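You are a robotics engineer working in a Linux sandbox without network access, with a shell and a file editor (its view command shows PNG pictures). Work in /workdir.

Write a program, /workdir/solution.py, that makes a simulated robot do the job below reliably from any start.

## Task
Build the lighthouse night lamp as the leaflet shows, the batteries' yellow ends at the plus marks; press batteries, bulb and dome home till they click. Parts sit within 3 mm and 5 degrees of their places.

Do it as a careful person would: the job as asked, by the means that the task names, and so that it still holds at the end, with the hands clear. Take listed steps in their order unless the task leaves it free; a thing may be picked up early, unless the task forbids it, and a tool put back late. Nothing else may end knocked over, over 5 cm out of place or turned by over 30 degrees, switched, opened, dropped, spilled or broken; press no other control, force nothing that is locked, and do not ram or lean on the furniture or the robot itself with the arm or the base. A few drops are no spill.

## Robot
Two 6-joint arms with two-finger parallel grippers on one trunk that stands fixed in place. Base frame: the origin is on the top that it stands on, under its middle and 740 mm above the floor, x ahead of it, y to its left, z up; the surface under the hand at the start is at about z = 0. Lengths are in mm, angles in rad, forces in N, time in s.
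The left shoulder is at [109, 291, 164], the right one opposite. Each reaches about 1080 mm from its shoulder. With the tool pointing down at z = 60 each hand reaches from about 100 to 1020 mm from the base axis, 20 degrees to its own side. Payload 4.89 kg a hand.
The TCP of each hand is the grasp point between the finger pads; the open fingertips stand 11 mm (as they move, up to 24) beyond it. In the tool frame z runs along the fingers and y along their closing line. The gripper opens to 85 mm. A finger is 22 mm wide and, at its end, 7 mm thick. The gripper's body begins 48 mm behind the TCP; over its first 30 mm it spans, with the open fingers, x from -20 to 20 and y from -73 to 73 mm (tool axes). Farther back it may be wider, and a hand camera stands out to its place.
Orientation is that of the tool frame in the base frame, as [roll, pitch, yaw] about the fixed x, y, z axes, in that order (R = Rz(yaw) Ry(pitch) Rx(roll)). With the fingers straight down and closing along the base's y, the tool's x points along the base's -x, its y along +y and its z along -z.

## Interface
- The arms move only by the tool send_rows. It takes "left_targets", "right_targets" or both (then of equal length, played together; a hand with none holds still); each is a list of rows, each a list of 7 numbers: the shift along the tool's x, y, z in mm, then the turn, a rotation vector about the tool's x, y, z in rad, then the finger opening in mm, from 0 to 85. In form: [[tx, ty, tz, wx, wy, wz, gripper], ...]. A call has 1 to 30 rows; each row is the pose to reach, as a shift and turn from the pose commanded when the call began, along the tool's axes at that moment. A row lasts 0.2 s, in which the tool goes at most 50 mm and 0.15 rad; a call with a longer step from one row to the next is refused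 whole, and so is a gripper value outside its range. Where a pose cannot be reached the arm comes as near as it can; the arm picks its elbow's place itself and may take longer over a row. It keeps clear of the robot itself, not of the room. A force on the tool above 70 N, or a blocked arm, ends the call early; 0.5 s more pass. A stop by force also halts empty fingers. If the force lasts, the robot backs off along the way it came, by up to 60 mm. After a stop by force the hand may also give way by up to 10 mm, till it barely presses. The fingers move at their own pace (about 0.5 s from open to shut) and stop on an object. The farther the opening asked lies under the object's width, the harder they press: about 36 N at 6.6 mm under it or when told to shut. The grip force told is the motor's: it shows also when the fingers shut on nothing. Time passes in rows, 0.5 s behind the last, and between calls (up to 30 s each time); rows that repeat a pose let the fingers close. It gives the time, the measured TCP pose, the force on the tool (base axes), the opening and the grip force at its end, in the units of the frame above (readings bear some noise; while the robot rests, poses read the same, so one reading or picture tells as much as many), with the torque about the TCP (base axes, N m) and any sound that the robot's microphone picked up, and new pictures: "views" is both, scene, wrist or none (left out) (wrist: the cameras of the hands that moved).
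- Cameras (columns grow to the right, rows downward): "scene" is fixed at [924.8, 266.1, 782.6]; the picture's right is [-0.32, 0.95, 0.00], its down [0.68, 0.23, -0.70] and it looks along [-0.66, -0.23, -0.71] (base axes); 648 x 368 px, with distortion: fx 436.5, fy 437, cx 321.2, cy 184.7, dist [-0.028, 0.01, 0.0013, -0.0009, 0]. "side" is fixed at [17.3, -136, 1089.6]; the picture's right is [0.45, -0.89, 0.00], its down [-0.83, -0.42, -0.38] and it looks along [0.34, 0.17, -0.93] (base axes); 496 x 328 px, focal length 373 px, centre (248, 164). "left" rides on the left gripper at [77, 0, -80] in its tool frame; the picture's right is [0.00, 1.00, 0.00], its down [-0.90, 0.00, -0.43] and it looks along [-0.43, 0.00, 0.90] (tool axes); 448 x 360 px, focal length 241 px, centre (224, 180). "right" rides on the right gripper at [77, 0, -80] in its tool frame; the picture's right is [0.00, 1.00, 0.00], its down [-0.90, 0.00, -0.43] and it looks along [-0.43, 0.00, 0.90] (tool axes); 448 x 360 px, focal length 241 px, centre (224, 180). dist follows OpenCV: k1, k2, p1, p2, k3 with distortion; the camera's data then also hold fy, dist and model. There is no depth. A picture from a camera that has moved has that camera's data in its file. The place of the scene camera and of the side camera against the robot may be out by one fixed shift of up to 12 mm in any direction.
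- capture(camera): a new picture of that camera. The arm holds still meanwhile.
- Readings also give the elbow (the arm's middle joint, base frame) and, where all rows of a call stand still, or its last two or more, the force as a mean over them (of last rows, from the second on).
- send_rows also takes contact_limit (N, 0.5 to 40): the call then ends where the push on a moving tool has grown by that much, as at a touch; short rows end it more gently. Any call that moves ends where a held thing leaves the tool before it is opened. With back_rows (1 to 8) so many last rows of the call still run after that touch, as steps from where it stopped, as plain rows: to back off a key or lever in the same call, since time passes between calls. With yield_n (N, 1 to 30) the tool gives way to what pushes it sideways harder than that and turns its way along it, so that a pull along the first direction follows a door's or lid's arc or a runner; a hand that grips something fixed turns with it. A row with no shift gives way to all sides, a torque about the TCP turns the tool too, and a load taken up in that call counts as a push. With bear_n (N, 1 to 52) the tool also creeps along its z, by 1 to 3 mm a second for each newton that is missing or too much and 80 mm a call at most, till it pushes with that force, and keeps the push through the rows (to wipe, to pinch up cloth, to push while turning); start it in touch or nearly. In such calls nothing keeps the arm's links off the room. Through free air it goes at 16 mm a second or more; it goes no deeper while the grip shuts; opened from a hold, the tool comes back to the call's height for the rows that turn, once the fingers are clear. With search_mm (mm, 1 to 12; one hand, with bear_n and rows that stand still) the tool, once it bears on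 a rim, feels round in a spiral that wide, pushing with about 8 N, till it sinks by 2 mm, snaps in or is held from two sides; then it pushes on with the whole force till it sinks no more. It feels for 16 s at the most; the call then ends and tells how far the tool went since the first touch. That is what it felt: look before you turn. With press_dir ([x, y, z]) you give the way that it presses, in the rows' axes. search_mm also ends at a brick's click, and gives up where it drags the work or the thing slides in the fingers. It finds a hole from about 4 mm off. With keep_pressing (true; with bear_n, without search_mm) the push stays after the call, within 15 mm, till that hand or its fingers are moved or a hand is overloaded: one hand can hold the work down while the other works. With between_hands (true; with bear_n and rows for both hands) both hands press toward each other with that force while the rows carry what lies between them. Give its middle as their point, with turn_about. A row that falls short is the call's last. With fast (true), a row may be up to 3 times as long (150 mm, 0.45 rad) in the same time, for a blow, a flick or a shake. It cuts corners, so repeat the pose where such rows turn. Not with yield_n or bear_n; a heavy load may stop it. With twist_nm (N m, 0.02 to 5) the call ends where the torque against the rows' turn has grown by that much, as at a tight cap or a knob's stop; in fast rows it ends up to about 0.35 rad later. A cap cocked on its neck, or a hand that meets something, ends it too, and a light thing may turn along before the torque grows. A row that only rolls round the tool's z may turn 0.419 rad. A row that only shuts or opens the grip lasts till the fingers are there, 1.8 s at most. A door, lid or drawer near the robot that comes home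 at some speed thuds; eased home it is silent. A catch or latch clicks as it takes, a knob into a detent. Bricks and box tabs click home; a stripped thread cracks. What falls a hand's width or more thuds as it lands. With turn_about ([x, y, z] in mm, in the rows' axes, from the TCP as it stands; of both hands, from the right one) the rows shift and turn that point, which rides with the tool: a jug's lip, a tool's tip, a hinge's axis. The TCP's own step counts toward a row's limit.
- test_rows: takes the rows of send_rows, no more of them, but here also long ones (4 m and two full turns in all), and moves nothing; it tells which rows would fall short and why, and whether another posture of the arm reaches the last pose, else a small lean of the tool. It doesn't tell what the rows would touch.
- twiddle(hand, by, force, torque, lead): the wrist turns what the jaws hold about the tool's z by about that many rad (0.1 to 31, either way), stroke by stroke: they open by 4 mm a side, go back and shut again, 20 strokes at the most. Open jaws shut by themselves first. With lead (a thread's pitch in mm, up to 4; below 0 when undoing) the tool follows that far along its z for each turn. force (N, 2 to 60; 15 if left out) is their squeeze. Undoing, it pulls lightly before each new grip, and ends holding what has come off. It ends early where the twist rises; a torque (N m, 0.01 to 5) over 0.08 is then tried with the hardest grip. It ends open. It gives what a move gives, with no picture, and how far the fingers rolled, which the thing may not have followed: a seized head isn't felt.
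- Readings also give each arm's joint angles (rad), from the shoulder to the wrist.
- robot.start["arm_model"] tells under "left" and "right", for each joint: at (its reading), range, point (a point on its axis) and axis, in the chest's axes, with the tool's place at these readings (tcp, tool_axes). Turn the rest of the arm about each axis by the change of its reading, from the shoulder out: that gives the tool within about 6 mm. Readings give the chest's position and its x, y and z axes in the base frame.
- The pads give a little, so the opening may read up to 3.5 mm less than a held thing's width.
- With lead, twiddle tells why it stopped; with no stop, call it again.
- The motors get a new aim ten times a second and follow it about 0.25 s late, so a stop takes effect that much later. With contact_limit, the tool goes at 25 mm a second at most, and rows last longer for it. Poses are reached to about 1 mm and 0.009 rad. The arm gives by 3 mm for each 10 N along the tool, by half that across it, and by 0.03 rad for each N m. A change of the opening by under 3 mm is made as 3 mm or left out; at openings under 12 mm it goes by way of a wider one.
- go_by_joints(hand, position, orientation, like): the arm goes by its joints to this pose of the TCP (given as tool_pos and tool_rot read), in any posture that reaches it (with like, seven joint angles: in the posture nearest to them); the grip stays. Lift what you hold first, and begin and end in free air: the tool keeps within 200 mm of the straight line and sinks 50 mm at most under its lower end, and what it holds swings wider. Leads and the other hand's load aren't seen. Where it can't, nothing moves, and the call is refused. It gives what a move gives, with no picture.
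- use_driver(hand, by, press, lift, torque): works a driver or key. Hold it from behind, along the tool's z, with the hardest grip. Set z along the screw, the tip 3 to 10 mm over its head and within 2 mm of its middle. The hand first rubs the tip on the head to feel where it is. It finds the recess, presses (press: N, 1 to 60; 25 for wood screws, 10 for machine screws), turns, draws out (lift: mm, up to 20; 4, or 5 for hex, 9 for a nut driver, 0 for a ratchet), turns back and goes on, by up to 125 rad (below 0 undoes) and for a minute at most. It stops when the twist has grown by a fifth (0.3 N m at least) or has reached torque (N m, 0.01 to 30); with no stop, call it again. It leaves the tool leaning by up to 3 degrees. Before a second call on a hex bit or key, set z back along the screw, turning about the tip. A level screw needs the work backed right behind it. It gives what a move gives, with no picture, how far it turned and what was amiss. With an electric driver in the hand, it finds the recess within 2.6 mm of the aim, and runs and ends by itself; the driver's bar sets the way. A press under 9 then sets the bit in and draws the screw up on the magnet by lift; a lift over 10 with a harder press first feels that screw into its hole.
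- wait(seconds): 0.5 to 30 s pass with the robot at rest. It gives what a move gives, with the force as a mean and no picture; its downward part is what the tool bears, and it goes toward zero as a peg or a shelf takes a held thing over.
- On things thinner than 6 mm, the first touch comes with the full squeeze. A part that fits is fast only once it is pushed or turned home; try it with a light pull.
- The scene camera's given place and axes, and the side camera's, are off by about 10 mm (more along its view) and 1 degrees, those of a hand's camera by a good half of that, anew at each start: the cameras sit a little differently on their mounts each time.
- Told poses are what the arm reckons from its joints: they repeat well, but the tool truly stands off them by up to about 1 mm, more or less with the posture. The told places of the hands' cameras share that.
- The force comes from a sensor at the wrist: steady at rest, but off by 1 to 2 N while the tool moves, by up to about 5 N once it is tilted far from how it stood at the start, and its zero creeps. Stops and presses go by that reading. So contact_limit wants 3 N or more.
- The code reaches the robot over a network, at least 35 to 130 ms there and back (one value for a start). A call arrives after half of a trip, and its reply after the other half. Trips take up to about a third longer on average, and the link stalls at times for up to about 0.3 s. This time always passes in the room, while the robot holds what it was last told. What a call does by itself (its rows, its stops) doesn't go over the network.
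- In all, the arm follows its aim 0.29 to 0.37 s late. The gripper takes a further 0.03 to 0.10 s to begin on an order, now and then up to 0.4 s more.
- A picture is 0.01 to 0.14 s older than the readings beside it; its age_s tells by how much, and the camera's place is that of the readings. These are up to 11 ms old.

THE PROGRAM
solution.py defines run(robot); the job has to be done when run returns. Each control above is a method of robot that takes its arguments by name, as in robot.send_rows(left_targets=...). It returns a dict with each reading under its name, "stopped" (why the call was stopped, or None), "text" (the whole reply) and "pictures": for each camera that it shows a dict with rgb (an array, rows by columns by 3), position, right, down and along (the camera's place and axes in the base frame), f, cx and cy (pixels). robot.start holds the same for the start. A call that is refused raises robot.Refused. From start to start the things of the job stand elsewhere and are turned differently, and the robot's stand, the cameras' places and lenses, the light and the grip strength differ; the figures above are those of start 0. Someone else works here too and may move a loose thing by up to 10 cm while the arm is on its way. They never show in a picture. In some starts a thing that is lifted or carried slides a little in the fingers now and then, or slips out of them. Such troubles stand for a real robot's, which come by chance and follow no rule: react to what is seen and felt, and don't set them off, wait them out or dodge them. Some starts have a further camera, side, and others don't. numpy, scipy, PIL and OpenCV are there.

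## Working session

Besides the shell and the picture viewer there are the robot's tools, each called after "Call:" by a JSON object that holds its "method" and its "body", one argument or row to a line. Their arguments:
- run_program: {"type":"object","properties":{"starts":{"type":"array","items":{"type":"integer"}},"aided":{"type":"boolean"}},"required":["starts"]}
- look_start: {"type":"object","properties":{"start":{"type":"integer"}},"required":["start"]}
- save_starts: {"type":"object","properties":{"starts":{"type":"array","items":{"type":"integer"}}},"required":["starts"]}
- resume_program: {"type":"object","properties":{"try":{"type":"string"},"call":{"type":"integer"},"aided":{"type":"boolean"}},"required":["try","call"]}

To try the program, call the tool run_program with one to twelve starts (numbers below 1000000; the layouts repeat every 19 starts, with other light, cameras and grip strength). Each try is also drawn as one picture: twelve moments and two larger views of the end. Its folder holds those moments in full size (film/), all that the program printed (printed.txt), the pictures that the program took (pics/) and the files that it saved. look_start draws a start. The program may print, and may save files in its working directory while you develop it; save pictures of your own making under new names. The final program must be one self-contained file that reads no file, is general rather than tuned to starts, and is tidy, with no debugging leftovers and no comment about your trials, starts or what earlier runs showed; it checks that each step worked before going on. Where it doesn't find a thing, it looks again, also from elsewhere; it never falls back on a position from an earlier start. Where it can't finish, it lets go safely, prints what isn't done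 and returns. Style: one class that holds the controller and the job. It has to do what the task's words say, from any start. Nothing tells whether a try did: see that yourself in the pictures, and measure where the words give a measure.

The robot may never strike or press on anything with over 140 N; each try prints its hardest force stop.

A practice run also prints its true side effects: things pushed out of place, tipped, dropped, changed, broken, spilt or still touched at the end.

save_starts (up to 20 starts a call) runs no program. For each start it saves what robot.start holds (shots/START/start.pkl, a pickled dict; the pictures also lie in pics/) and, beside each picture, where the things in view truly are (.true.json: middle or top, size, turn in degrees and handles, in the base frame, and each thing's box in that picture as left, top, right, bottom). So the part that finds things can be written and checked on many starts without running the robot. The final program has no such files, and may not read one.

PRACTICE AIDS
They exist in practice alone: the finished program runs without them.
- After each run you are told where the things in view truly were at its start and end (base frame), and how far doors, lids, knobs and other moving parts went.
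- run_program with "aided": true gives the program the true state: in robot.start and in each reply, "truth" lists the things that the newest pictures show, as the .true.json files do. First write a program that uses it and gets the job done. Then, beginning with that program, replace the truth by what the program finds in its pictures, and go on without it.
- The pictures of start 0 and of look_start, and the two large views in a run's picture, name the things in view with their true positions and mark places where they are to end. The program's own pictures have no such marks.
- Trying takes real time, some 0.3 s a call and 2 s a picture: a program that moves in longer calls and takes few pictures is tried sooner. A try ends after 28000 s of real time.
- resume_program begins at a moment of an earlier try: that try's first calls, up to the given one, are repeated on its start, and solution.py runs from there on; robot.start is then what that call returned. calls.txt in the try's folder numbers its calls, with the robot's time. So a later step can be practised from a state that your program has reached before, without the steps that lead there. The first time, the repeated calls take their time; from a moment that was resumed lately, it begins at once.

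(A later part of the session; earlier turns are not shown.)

Call:
{"method": "run_program", "body": {
  "starts": [516,517,518,519,520,521,522,523,524,525,530,531]
}}

```text
start 516: the program ran to its end; ended at 1306 s after 789 calls; force stops 0; side effects: none; picture: runs/031_start516/film.png
truly, at the start (base frame, mm): keeper house middle [395.0, -230.0, 29.0], turned -90.0 degrees; house roof middle [417.0, -374.0, 32.0], turned -67.0 degrees; widest tower ring middle [455.0, 174.0, 27.0], turned 101.0 degrees; second widest tower ring middle [432.0, 349.0, 27.0], turned 124.0 degrees; second narrowest tower ring middle [415.0, 260.0, 27.0], turned -90.0 degrees; narrowest tower ring middle [320.0, 160.0, 27.0], turned -90.0 degrees; lantern gallery middle [305.0, -355.0, 20.0], turned -90.0 degrees; lantern tube middle [235.0, 260.0, 25.0], turned -90.0 degrees; poplar tree middle [132.0, 194.0, 28.0], turned -134.0 degrees; poplar tree middle [208.0, -36.0, 37.0], turned -104.0 degrees; lamp battery middle [174.0, -286.0, 12.0], turned -7.0 degrees; lamp battery middle [169.0, -227.0, 7.0], turned -160.0 degrees; lantern bulb middle [158.0, 317.0, 7.0], turned 134.0 degrees; lantern dome middle [196.0, -435.0, 20.0], turned -14.0 degrees; lighthouse leaflet middle [600.0, -30.0, 133.0], turned -90.0 degrees; lighthouse island base middle [335.0, -30.0, 26.0], turned -90.0 degrees
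truly, at the end (base frame, mm): keeper house middle [351.0, -70.0, 49.0], turned -90.0 degrees; house roof middle [352.0, -71.0, 86.0], turned -90.0 degrees; widest tower ring middle [350.0, 34.0, 47.0], turned 125.0 degrees; second widest tower ring middle [350.0, 34.0, 77.0], turned 90.0 degrees; second narrowest tower ring middle [350.0, 34.0, 107.0], turned -105.0 degrees; narrowest tower ring middle [349.0, 33.0, 137.0], turned -90.0 degrees; lantern gallery middle [349.0, 33.0, 160.0], turned -67.0 degrees; lantern tube middle [349.0, 33.0, 177.0], turned -105.0 degrees; poplar tree middle [283.0, -121.0, 57.0], turned -178.0 degrees; poplar tree middle [282.0, -8.0, 57.0], turned -88.0 degrees; lamp battery middle [336.0, -70.0, 40.0], turned -90.0 degrees; lamp battery middle [367.0, -70.0, 40.0], turned -90.0 degrees; lantern bulb middle [349.0, 33.0, 174.0], turned -24.0 degrees; lantern dome middle [349.0, 33.0, 204.0], turned 16.0 degrees
The lamp is built.

start 517: the program ran to its end; ended at 1170 s after 652 calls; force stops 0; side effects: none; picture: runs/031_start517/film.png
truly, at the start (base frame, mm): keeper house middle [423.0, -274.0, 29.0], turned 133.0 degrees; house roof middle [395.0, -400.0, 32.0], turned -90.0 degrees; widest tower ring middle [440.0, 91.0, 27.0], turned -98.0 degrees; second widest tower ring middle [346.0, 324.0, 24.0], turned 80.0 degrees; second narrowest tower ring middle [439.0, 300.0, 27.0], turned -13.0 degrees; narrowest tower ring middle [320.0, 110.0, 27.0], turned -90.0 degrees; lantern gallery middle [485.0, -385.0, 17.0], turned -74.0 degrees; lantern tube middle [121.0, 187.0, 16.0], turned 66.0 degrees; poplar tree middle [203.0, -85.0, 37.0], turned 68.0 degrees; poplar tree middle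 [163.0, 79.0, 28.0], turned 76.0 degrees; lamp battery middle [205.0, -334.0, 16.0], turned -4.0 degrees; lamp battery middle [161.0, -246.0, 7.0], turned -122.0 degrees; lantern bulb middle [201.0, 322.0, 7.0], turned 47.0 degrees; lantern dome middle [198.0, -466.0, 25.0], turned -169.0 degrees; lighthouse leaflet middle [600.0, -80.0, 133.0], turned -90.0 degrees; lighthouse island base middle [335.0, -80.0, 26.0], turned -90.0 degrees
truly, at the end (base frame, mm): keeper house middle [352.0, -120.0, 49.0], turned 90.0 degrees; house roof middle [351.0, -120.0, 86.0], turned -90.0 degrees; widest tower ring middle [349.0, -16.0, 47.0], turned -120.0 degrees; second widest tower ring middle [349.0, -16.0, 77.0], turned 89.0 degrees; second narrowest tower ring middle [349.0, -16.0, 107.0], turned -54.0 degrees; narrowest tower ring middle [349.0, -16.0, 137.0], turned -90.0 degrees; lantern gallery middle [349.0, -16.0, 160.0], turned -11.0 degrees; lantern tube middle [349.0, -16.0, 177.0], turned 37.0 degrees; poplar tree middle [282.0, -58.0, 57.0], turned 72.0 degrees; poplar tree middle [283.0, -171.0, 57.0], turned 70.0 degrees; lamp battery middle [336.0, -120.0, 40.0], turned -90.0 degrees; lamp battery middle [367.0, -120.0, 40.0], turned -91.0 degrees; lantern bulb middle [349.0, -16.0, 174.0], turned -177.0 degrees; lantern dome middle [349.0, -16.0, 204.0], turned -129.0 degrees
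The lamp is built.

start 518: the program ran to its end; ended at 1070 s after 674 calls; force stops 0; side effects: none; picture: runs/031_start518/film.png
truly, at the start (base frame, mm): keeper house middle [452.0, -170.0, 29.0], turned 80.0 degrees; house roof middle [471.0, -337.0, 32.0], turned 101.0 degrees; widest tower ring middle [398.0, 192.0, 27.0], turned -4.0 degrees; second widest tower ring middle [320.0, 305.0, 27.0], turned -90.0 degrees; second narrowest tower ring middle [473.0, 346.0, 27.0], turned -72.0 degrees; narrowest tower ring middle [320.0, 210.0, 27.0], turned -90.0 degrees; lantern gallery middle [319.0, -380.0, 17.0], turned -81.0 degrees; lantern tube middle [204.0, 424.0, 21.0], turned 86.0 degrees; poplar tree middle [186.0, 258.0, 28.0], turned -3.0 degrees; poplar tree middle [277.0, 418.0, 28.0], turned -155.0 degrees; lamp battery middle [230.0, -175.0, 20.0], turned -90.0 degrees; lamp battery middle [172.0, -120.0, 7.0], turned 84.0 degrees; lantern dome middle [153.0, -256.0, 16.0], turned -24.0 degrees; lighthouse leaflet middle [600.0, 20.0, 133.0], turned -90.0 degrees; lighthouse island base middle [335.0, 20.0, 26.0], turned -90.0 degrees; lighthouse kit board middle [335.0, 20.0, 10.0], turned -90.0 degrees
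truly, at the end (base frame, mm): keeper house middle [351.0, -21.0, 49.0], turned 90.0 degrees; house roof middle [351.0, -21.0, 86.0], turned 90.0 degrees; widest tower ring middle [349.0, 84.0, 47.0], turned -4.0 degrees; second widest tower ring middle [349.0, 84.0, 77.0], turned -90.0 degrees; second narrowest tower ring middle [349.0, 84.0, 107.0], turned -73.0 degrees; narrowest tower ring middle [349.0, 84.0, 137.0], turned -90.0 degrees; lantern gallery middle [349.0, 85.0, 160.0], turned 8.0 degrees; lantern tube middle [349.0, 85.0, 177.0], turned 69.0 degrees; poplar tree middle [282.0, 42.0, 57.0], turned -17.0 degrees; poplar tree middle [283.0, -71.0, 57.0], turned -178.0 degrees; lamp battery middle [336.0, -20.0, 40.0], turned -90.0 degrees; lamp battery middle [367.0, -21.0, 40.0], turned -90.0 degrees; lantern dome middle [349.0, 85.0, 204.0], turned 17.0 degrees
The lamp is built.

start 519: the program ran to its end; ended at 1211 s after 743 calls; force stops 0; side effects: none; picture: runs/031_start519/film.png
truly, at the start (base frame, mm): keeper house middle [408.0, -260.0, 29.0], turned -179.0 degrees; house roof middle [487.0, -356.0, 30.0], turned -151.0 degrees; widest tower ring middle [415.0, 115.0, 27.0], turned -90.0 degrees; second widest tower ring middle [374.0, 186.0, 27.0], turned -87.0 degrees; second narrowest tower ring middle [474.0, 203.0, 27.0], turned 127.0 degrees; narrowest tower ring middle [320.0, 110.0, 27.0], turned -90.0 degrees; lantern gallery middle [305.0, -405.0, 20.0], turned -90.0 degrees; lantern tube middle [90.0, 282.0, 16.0], turned -42.0 degrees; poplar tree middle [109.0, -194.0, 28.0], turned 134.0 degrees; poplar tree middle [102.0, 54.0, 28.0], turned -59.0 degrees; lamp battery middle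 [197.0, -86.0, 16.0], turned -7.0 degrees; lamp battery middle [152.0, -304.0, 7.0], turned 167.0 degrees; lantern bulb middle [219.0, 319.0, 11.0], turned 89.0 degrees; lantern dome middle [181.0, -462.0, 20.0], turned 95.0 degrees; lighthouse leaflet middle [600.0, -80.0, 133.0], turned -90.0 degrees; lighthouse island base middle [335.0, -80.0, 26.0], turned -90.0 degrees
truly, at the end (base frame, mm): keeper house middle [351.0, -120.0, 49.0], turned -90.0 degrees; house roof middle [352.0, -121.0, 86.0], turned -90.0 degrees; widest tower ring middle [349.0, -16.0, 47.0], turned -103.0 degrees; second widest tower ring middle [349.0, -16.0, 77.0], turned -87.0 degrees; second narrowest tower ring middle [349.0, -16.0, 107.0], turned 92.0 degrees; narrowest tower ring middle [349.0, -15.0, 137.0], turned -90.0 degrees; lantern gallery middle [349.0, -16.0, 160.0], turned -71.0 degrees; lantern tube middle [349.0, -16.0, 177.0], turned -70.0 degrees; poplar tree middle [283.0, -171.0, 57.0], turned 149.0 degrees; poplar tree middle [282.0, -58.0, 57.0], turned -82.0 degrees; lantern dome middle [349.0, -16.0, 204.0], turned 151.0 degrees
The lamp is built.

start 520: the program ran to its end; ended at 1218 s after 696 calls; force stops 0; side effects: none; picture: runs/031_start520/film.png
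truly, at the start (base frame, mm): keeper house middle [438.0, -277.0, 29.0], turned 87.0 degrees; house roof middle [399.0, -441.0, 32.0], turned -156.0 degrees; widest tower ring middle [414.0, 139.0, 27.0], turned 14.0 degrees; second widest tower ring middle [320.0, 205.0, 27.0], turned -90.0 degrees; second narrowest tower ring middle [434.0, 296.0, 27.0], turned 101.0 degrees; narrowest tower ring middle [320.0, 110.0, 27.0], turned -90.0 degrees; lantern gallery middle [305.0, -405.0, 20.0], turned -90.0 degrees; lantern tube middle [83.0, 280.0, 16.0], turned 157.0 degrees; poplar tree middle [142.0, -196.0, 28.0], turned 72.0 degrees; poplar tree middle [146.0, -81.0, 28.0], turned -66.0 degrees; lamp battery middle [230.0, -275.0, 20.0], turned -90.0 degrees; lamp battery middle [177.0, -294.0, 7.0], turned -96.0 degrees; lantern bulb middle [180.0, 217.0, 7.0], turned -148.0 degrees; lantern dome middle [211.0, -484.0, 20.0], turned -121.0 degrees; lighthouse leaflet middle [596.0, -81.0, 133.0], turned -89.0 degrees; lighthouse island base middle [335.0, -80.0, 26.0], turned -90.0 degrees
truly, at the end (base frame, mm): keeper house middle [351.0, -120.0, 49.0], turned 90.0 degrees; house roof middle [351.0, -120.0, 86.0], turned -90.0 degrees; widest tower ring middle [349.0, -16.0, 47.0], turned 7.0 degrees; second widest tower ring middle [349.0, -16.0, 77.0], turned -90.0 degrees; second narrowest tower ring middle [348.0, -16.0, 107.0], turned 49.0 degrees; narrowest tower ring middle [348.0, -16.0, 137.0], turned -90.0 degrees; lantern gallery middle [348.0, -16.0, 160.0], turned -72.0 degrees; lantern tube middle [348.0, -17.0, 177.0], turned 116.0 degrees; poplar tree middle [283.0, -171.0, 57.0], turned 86.0 degrees; poplar tree middle [282.0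, -58.0, 57.0], turned -82.0 degrees; lamp battery middle [367.0, -120.0, 40.0], turned -90.0 degrees; lamp battery middle [336.0, -120.0, 40.0], turned -90.0 degrees; lantern dome middle [348.0, -17.0, 204.0], turned -25.0 degrees
The lamp is built.

start 521: the program ran to its end; ended at 991 s after 579 calls; force stops 0; side effects: none; picture: runs/031_start521/film.png
truly, at the start (base frame, mm): keeper house middle [393.0, -265.0, 29.0], turned -62.0 degrees; house roof middle [443.0, -401.0, 32.0], turned 159.0 degrees; widest tower ring middle [453.0, 113.0, 27.0], turned -17.0 degrees; second widest tower ring middle [320.0, 205.0, 27.0], turned -90.0 degrees; second narrowest tower ring middle [433.0, 270.0, 27.0], turned 179.0 degrees; narrowest tower ring middle [320.0, 110.0, 27.0], turned -90.0 degrees; lantern gallery middle [315.0, -461.0, 20.0], turned -175.0 degrees; lantern tube middle [74.0, 207.0, 16.0], turned 132.0 degrees; poplar tree middle [123.0, 97.0, 28.0], turned -62.0 degrees; poplar tree middle [161.0, -37.0, 28.0], turned 29.0 degrees; lamp battery middle [157.0, -104.0, 7.0], turned 129.0 degrees; lamp battery middle [155.0, -269.0, 7.0], turned 174.0 degrees; lantern bulb middle [162.0, 242.0, 7.0], turned 172.0 degrees; lantern dome middle [210.0, -457.0, 25.0], turned 109.0 degrees; lighthouse leaflet middle [600.0, -80.0, 133.0], turned -90.0 degrees; lighthouse island base middle [335.0, -80.0, 26.0], turned -90.0 degrees
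truly, at the end (base frame, mm): keeper house middle [351.0, -120.0, 49.0], turned -90.0 degrees; house roof middle [350.0, -120.0, 86.0], turned -90.0 degrees; widest tower ring middle [349.0, -16.0, 47.0], turned -29.0 degrees; second widest tower ring middle [349.0, -16.0, 77.0], turned -90.0 degrees; second narrowest tower ring middle [350.0, -16.0, 107.0], turned 178.0 degrees; narrowest tower ring middle [349.0, -16.0, 137.0], turned -90.0 degrees; lantern gallery middle [349.0, -16.0, 160.0], turned -90.0 degrees; lantern tube middle [349.0, -16.0, 177.0], turned 90.0 degrees; poplar tree middle [283.0, -171.0, 57.0], turned -100.0 degrees; poplar tree middle [283.0, -58.0, 57.0], turned 9.0 degrees; lantern bulb middle [349.0, -16.0, 174.0], turned -61.0 degrees; lantern dome middle [349.0, -16.0, 204.0], turned 116.0 degrees
The lamp is built.

start 522: the program ran to its end; ended at 1085 s after 619 calls; force stops 0; side effects: none; picture: runs/031_start522/film.png
truly, at the start (base frame, mm): keeper house middle [395.0, -280.0, 29.0], turned -90.0 degrees; house roof middle [406.0, -434.0, 32.0], turned 125.0 degrees; widest tower ring middle [393.0, 95.0, 27.0], turned 11.0 degrees; second widest tower ring middle [406.0, 274.0, 27.0], turned -89.0 degrees; second narrowest tower ring middle [491.0, 286.0, 24.0], turned 176.0 degrees; narrowest tower ring middle [320.0, 110.0, 27.0], turned -90.0 degrees; lantern gallery middle [305.0, -405.0, 20.0], turned -90.0 degrees; lantern tube middle [218.0, 302.0, 25.0], turned 16.0 degrees; poplar tree middle [145.0, 20.0, 28.0], turned -46.0 degrees; poplar tree middle [139.0, 92.0, 28.0], turned 8.0 degrees; lamp battery middle [164.0, -150.0, 7.0], turned -12.0 degrees; lamp battery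 middle [150.0, -242.0, 7.0], turned -1.0 degrees; lantern bulb middle [149.0, 260.0, 7.0], turned -132.0 degrees; lantern dome middle [231.0, -487.0, 18.0], turned 23.0 degrees; lighthouse leaflet middle [595.0, -90.0, 133.0], turned -90.0 degrees
truly, at the end (base frame, mm): keeper house middle [352.0, -121.0, 49.0], turned -90.0 degrees; house roof middle [351.0, -121.0, 86.0], turned 90.0 degrees; widest tower ring middle [349.0, -16.0, 47.0], turned 12.0 degrees; second widest tower ring middle [350.0, -16.0, 77.0], turned -90.0 degrees; second narrowest tower ring middle [350.0, -16.0, 107.0], turned 130.0 degrees; narrowest tower ring middle [350.0, -16.0, 137.0], turned -90.0 degrees; lantern gallery middle [351.0, -16.0, 160.0], turned -73.0 degrees; lantern tube middle [351.0, -16.0, 177.0], turned -11.0 degrees; poplar tree middle [282.0, -58.0, 57.0], turned -68.0 degrees; poplar tree middle [283.0, -171.0, 57.0], turned -36.0 degrees; lantern bulb middle [351.0, -16.0, 174.0], turned -18.0 degrees; lantern dome middle [351.0, -16.0, 204.0], turned 103.0 degrees
The lamp is built.

start 523: the program ran to its end; ended at 1145 s after 656 calls; force stops 0; side effects: none; picture: runs/031_start523/film.png
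truly, at the start (base frame, mm): keeper house middle [420.0, -267.0, 29.0], turned -86.0 degrees; house roof middle [442.0, -445.0, 32.0], turned 7.0 degrees; widest tower ring middle [426.0, 113.0, 27.0], turned -53.0 degrees; second widest tower ring middle [320.0, 205.0, 27.0], turned -90.0 degrees; second narrowest tower ring middle [417.0, 249.0, 27.0], turned -177.0 degrees; narrowest tower ring middle [320.0, 110.0, 27.0], turned -90.0 degrees; lantern gallery middle [305.0, -405.0, 20.0], turned -90.0 degrees; lantern tube middle [84.0, 185.0, 16.0], turned 45.0 degrees; poplar tree middle [62.0, 127.0, 28.0], turned 2.0 degrees; poplar tree middle [270.0, 328.0, 13.0], turned 144.0 degrees; lamp battery middle [134.0, -282.0, 7.0], turned -98.0 degrees; lamp battery middle [161.0, 3.0, 7.0], turned 143.0 degrees; lantern bulb middle [141.0, 214.0, 7.0], turned -131.0 degrees; lantern dome middle [202.0, -468.0, 25.0], turned 9.0 degrees; lighthouse leaflet middle [596.0, -98.0, 133.0], turned -90.0 degrees; lighthouse island base middle [335.0, -80.0, 26.0], turned -90.0 degrees
truly, at the end (base frame, mm): keeper house middle [351.0, -120.0, 49.0], turned -90.0 degrees; house roof middle [351.0, -121.0, 86.0], turned 90.0 degrees; widest tower ring middle [349.0, -17.0, 47.0], turned -74.0 degrees; second widest tower ring middle [349.0, -16.0, 77.0], turned -90.0 degrees; second narrowest tower ring middle [349.0, -16.0, 107.0], turned 148.0 degrees; narrowest tower ring middle [349.0, -16.0, 137.0], turned -89.0 degrees; lantern gallery middle [349.0, -16.0, 160.0], turned -74.0 degrees; lantern tube middle [349.0, -16.0, 177.0], turned 6.0 degrees; poplar tree middle [283.0, -59.0, 57.0], turned 18.0 degrees; poplar tree middle [283.0, -172.0, 57.0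], turned 152.0 degrees; lamp battery middle [336.0, -121.0, 40.0], turned -90.0 degrees; lamp battery middle [367.0, -121.0, 40.0], turned -90.0 degrees; lantern bulb middle [349.0, -16.0, 174.0], turned -157.0 degrees; lantern dome middle [349.0, -16.0, 204.0], turned 49.0 degrees
The lamp is built.

start 524: the program ran to its end; ended at 1210 s after 712 calls; force stops 0; side effects: none; picture: runs/031_start524/film.png
truly, at the start (base frame, mm): keeper house middle [406.0, -199.0, 29.0], turned -46.0 degrees; house roof middle [469.0, -365.0, 32.0], turned -77.0 degrees; widest tower ring middle [415.0, 215.0, 27.0], turned -90.0 degrees; second widest tower ring middle [477.0, 390.0, 25.0], turned 146.0 degrees; second narrowest tower ring middle [415.0, 310.0, 27.0], turned -90.0 degrees; narrowest tower ring middle [320.0, 210.0, 27.0], turned -90.0 degrees; lantern gallery middle [305.0, -305.0, 20.0], turned -90.0 degrees; lantern tube middle [166.0, 392.0, 16.0], turned 88.0 degrees; poplar tree middle [264.0, 409.0, 37.0], turned -48.0 degrees; poplar tree middle [155.0, -27.0, 28.0], turned -86.0 degrees; lamp battery middle [153.0, -202.0, 7.0], turned 94.0 degrees; lamp battery middle [158.0, -120.0, 7.0], turned 119.0 degrees; lantern bulb middle [186.0, 285.0, 11.0], turned -161.0 degrees; lantern dome middle [142.0, -282.0, 16.0], turned 101.0 degrees; lighthouse leaflet middle [597.0, 15.0, 133.0], turned -89.0 degrees
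truly, at the end (base frame, mm): keeper house middle [351.0, -20.0, 49.0], turned -90.0 degrees; house roof middle [351.0, -20.0, 86.0], turned -90.0 degrees; widest tower ring middle [349.0, 84.0, 47.0], turned -95.0 degrees; second widest tower ring middle [349.0, 85.0, 77.0], turned 180.0 degrees; second narrowest tower ring middle [348.0, 85.0, 107.0], turned -101.0 degrees; narrowest tower ring middle [349.0, 85.0, 137.0], turned -90.0 degrees; lantern gallery middle [349.0, 85.0, 160.0], turned -33.0 degrees; lantern tube middle [349.0, 85.0, 177.0], turned -157.0 degrees; poplar tree middle [283.0, -71.0, 57.0], turned -79.0 degrees; poplar tree middle [283.0, 43.0, 57.0], turned -72.0 degrees; lamp battery middle [336.0, -20.0, 40.0], turned -90.0 degrees; lamp battery middle [367.0, -20.0, 40.0], turned -90.0 degrees; lantern dome middle [349.0, 85.0, 204.0], turned 153.0 degrees
The lamp is built.

start 525: the program ran to its end; ended at 1027 s after 604 calls; force stops 0; side effects: none; picture: runs/031_start525/film.png
truly, at the start (base frame, mm): keeper house middle [411.0, -197.0, 29.0], turned -8.0 degrees; house roof middle [414.0, -350.0, 32.0], turned -118.0 degrees; widest tower ring middle [429.0, 222.0, 27.0], turned 16.0 degrees; second widest tower ring middle [342.0, 423.0, 24.0], turned -49.0 degrees; second narrowest tower ring middle [395.0, 322.0, 27.0], turned -42.0 degrees; narrowest tower ring middle [320.0, 210.0, 27.0], turned -90.0 degrees; lantern gallery middle [305.0, -305.0, 20.0], turned -90.0 degrees; lantern tube middle [203.0, 422.0, 21.0], turned 49.0 degrees; poplar tree middle [235.0, 190.0, 37.0], turned -90.0 degrees; poplar tree middle [158.0, 154.0, 28.0], turned 157.0 degrees; lamp battery middle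 [158.0, 34.0, 7.0], turned 139.0 degrees; lamp battery middle [147.0, -164.0, 7.0], turned 68.0 degrees; lantern bulb middle [163.0, 281.0, 7.0], turned -5.0 degrees; lantern dome middle [134.0, -296.0, 16.0], turned 32.0 degrees; lighthouse leaflet middle [591.0, -3.0, 133.0], turned -90.0 degrees; lighthouse island base middle [335.0, 20.0, 26.0], turned -90.0 degrees
truly, at the end (base frame, mm): keeper house middle [351.0, -20.0, 49.0], turned 90.0 degrees; house roof middle [351.0, -20.0, 86.0], turned -90.0 degrees; widest tower ring middle [349.0, 84.0, 47.0], turned 15.0 degrees; second widest tower ring middle [350.0, 84.0, 77.0], turned 0.0 degrees; second narrowest tower ring middle [350.0, 84.0, 107.0], turned -45.0 degrees; narrowest tower ring middle [350.0, 84.0, 137.0], turned -89.0 degrees; lantern gallery middle [350.0, 84.0, 160.0], turned -34.0 degrees; lantern tube middle [350.0, 84.0, 177.0], turned 24.0 degrees; poplar tree middle [283.0, 42.0, 57.0], turned -105.0 degrees; poplar tree middle [283.0, -71.0, 57.0], turned 131.0 degrees; lamp battery middle [367.0, -20.0, 40.0], turned -90.0 degrees; lamp battery middle [336.0, -20.0, 40.0], turned -90.0 degrees; lantern bulb middle [350.0, 84.0, 174.0], turned -134.0 degrees; lantern dome middle [350.0, 84.0, 204.0], turned 87.0 degrees
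The lamp is built.

start 530: the program ran to its end; ended at 1615 s after 901 calls; force stops 0; side effects: none; picture: runs/031_start530/film.png
truly, at the start (base frame, mm): keeper house middle [395.0, -280.0, 29.0], turned -90.0 degrees; house roof middle [440.0, -441.0, 32.0], turned 46.0 degrees; widest tower ring middle [398.0, 119.0, 27.0], turned 78.0 degrees; second widest tower ring middle [456.0, 290.0, 27.0], turned -6.0 degrees; second narrowest tower ring middle [430.0, 192.0, 27.0], turned 88.0 degrees; narrowest tower ring middle [320.0, 110.0, 27.0], turned -90.0 degrees; lantern gallery middle [305.0, -405.0, 20.0], turned -90.0 degrees; lantern tube middle [96.0, 214.0, 16.0], turned -83.0 degrees; poplar tree middle [57.0, 120.0, 28.0], turned 61.0 degrees; poplar tree middle [287.0, 296.0, 37.0], turned -115.0 degrees; lamp battery middle [170.0, -175.0, 7.0], turned 6.0 degrees; lamp battery middle [150.0, -53.0, 7.0], turned -18.0 degrees; lantern bulb middle [147.0, 237.0, 7.0], turned 22.0 degrees; lantern dome middle [239.0, -455.0, 25.0], turned -7.0 degrees; lighthouse leaflet middle [594.0, -127.0, 133.0], turned -88.0 degrees; lighthouse island base middle [335.0, -80.0, 26.0], turned -90.0 degrees
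truly, at the end (base frame, mm): keeper house middle [352.0, -121.0, 49.0], turned -90.0 degrees; house roof middle [352.0, -121.0, 86.0], turned 90.0 degrees; widest tower ring middle [349.0, -16.0, 47.0], turned 60.0 degrees; second widest tower ring middle [349.0, -17.0, 77.0], turned -91.0 degrees; second narrowest tower ring middle [349.0, -17.0, 107.0], turned 55.0 degrees; narrowest tower ring middle [349.0, -17.0, 137.0], turned -91.0 degrees; lantern gallery middle [348.0, -17.0, 160.0], turned -65.0 degrees; lantern tube middle [348.0, -18.0, 177.0], turned -127.0 degrees; poplar tree middle [282.0, -58.0, 57.0], turned 77.0 degrees; poplar tree middle [283.0, -171.0, 57.0], turned -176.0 degrees; lantern bulb middle [348.0, -17.0, 174.0], turned 168.0 degrees; lantern dome middle [435.0, 143.0, 22.0], turned 175.0 degrees
Stopped: the dome cannot be put in its place.
Not done: dome.

start 531: the program ran to its end; ended at 1419 s after 864 calls; force stops 0; side effects: none; picture: runs/031_start531/film.png
truly, at the start (base frame, mm): keeper house middle [395.0, -280.0, 29.0], turned -90.0 degrees; house roof middle [418.0, -477.0, 31.0], turned -16.0 degrees; widest tower ring middle [453.0, 110.0, 27.0], turned -107.0 degrees; second widest tower ring middle [320.0, 205.0, 27.0], turned -90.0 degrees; second narrowest tower ring middle [434.0, 271.0, 27.0], turned -93.0 degrees; narrowest tower ring middle [320.0, 110.0, 27.0], turned -90.0 degrees; lantern gallery middle [481.0, -382.0, 18.0], turned 87.0 degrees; lantern tube middle [98.0, 228.0, 16.0], turned -163.0 degrees; poplar tree middle [101.0, 84.0, 28.0], turned 171.0 degrees; poplar tree middle [137.0, 162.0, 12.0], turned -86.0 degrees; lamp battery middle [167.0,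 -252.0, 7.0], turned 150.0 degrees; lamp battery middle [149.0, -312.0, 7.0], turned -29.0 degrees; lantern bulb middle [178.0, 316.0, 7.0], turned -45.0 degrees; lantern dome middle [227.0, -380.0, 25.0], turned -90.0 degrees; lighthouse leaflet middle [600.0, -80.0, 133.0], turned -90.0 degrees; lighthouse island base middle [335.0, -80.0, 26.0], turned -90.0 degrees
truly, at the end (base frame, mm): keeper house middle [351.0, -120.0, 49.0], turned -90.0 degrees; house roof middle [351.0, -120.0, 86.0], turned 90.0 degrees; widest tower ring middle [349.0, -16.0, 47.0], turned 66.0 degrees; second widest tower ring middle [349.0, -16.0, 77.0], turned -89.0 degrees; second narrowest tower ring middle [349.0, -16.0, 107.0], turned -134.0 degrees; narrowest tower ring middle [349.0, -17.0, 137.0], turned -90.0 degrees; lantern gallery middle [349.0, -17.0, 160.0], turned 138.0 degrees; lantern tube middle [349.0, -17.0, 177.0], turned 161.0 degrees; poplar tree middle [283.0, -58.0, 57.0], turned 141.0 degrees; poplar tree middle [283.0, -172.0, 57.0], turned 28.0 degrees; lantern bulb middle [349.0, -17.0, 174.0], turned -154.0 degrees; lantern dome middle [349.0, -17.0, 204.0], turned -105.0 degrees
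The lamp is built.
```

```bash
cd /workdir; md5sum solution.py final_v3.py; ls runs/031_start530 | head; ls runs/031_start530/pics | wc -l; cat runs/031_start530/printed.txt | tail -20; tail -5 runs/031_start530/calls.txt; wc -l solution.py; ls src
```

```text
71b141a8f5920e26304f42447c021aef  solution.py
71b141a8f5920e26304f42447c021aef  final_v3.py
calls.txt
film
film.png
pics
printed.txt
solution.py
380
Stopped: the dome cannot be put in its place.
Not done: dome.
897 1606.3 s send_rows
898 1608.2 s send_rows
899 1608.7 s test_rows
900 1613.2 s send_rows
901 1614.8 s send_rows
1862 solution.py
10_geometry.py
20_robot.py
30_shapes.py
35_kit.py
40_vision.py
45_search.py
48_grips.py
50_looking.py
60_motion.py
70_handling.py
```

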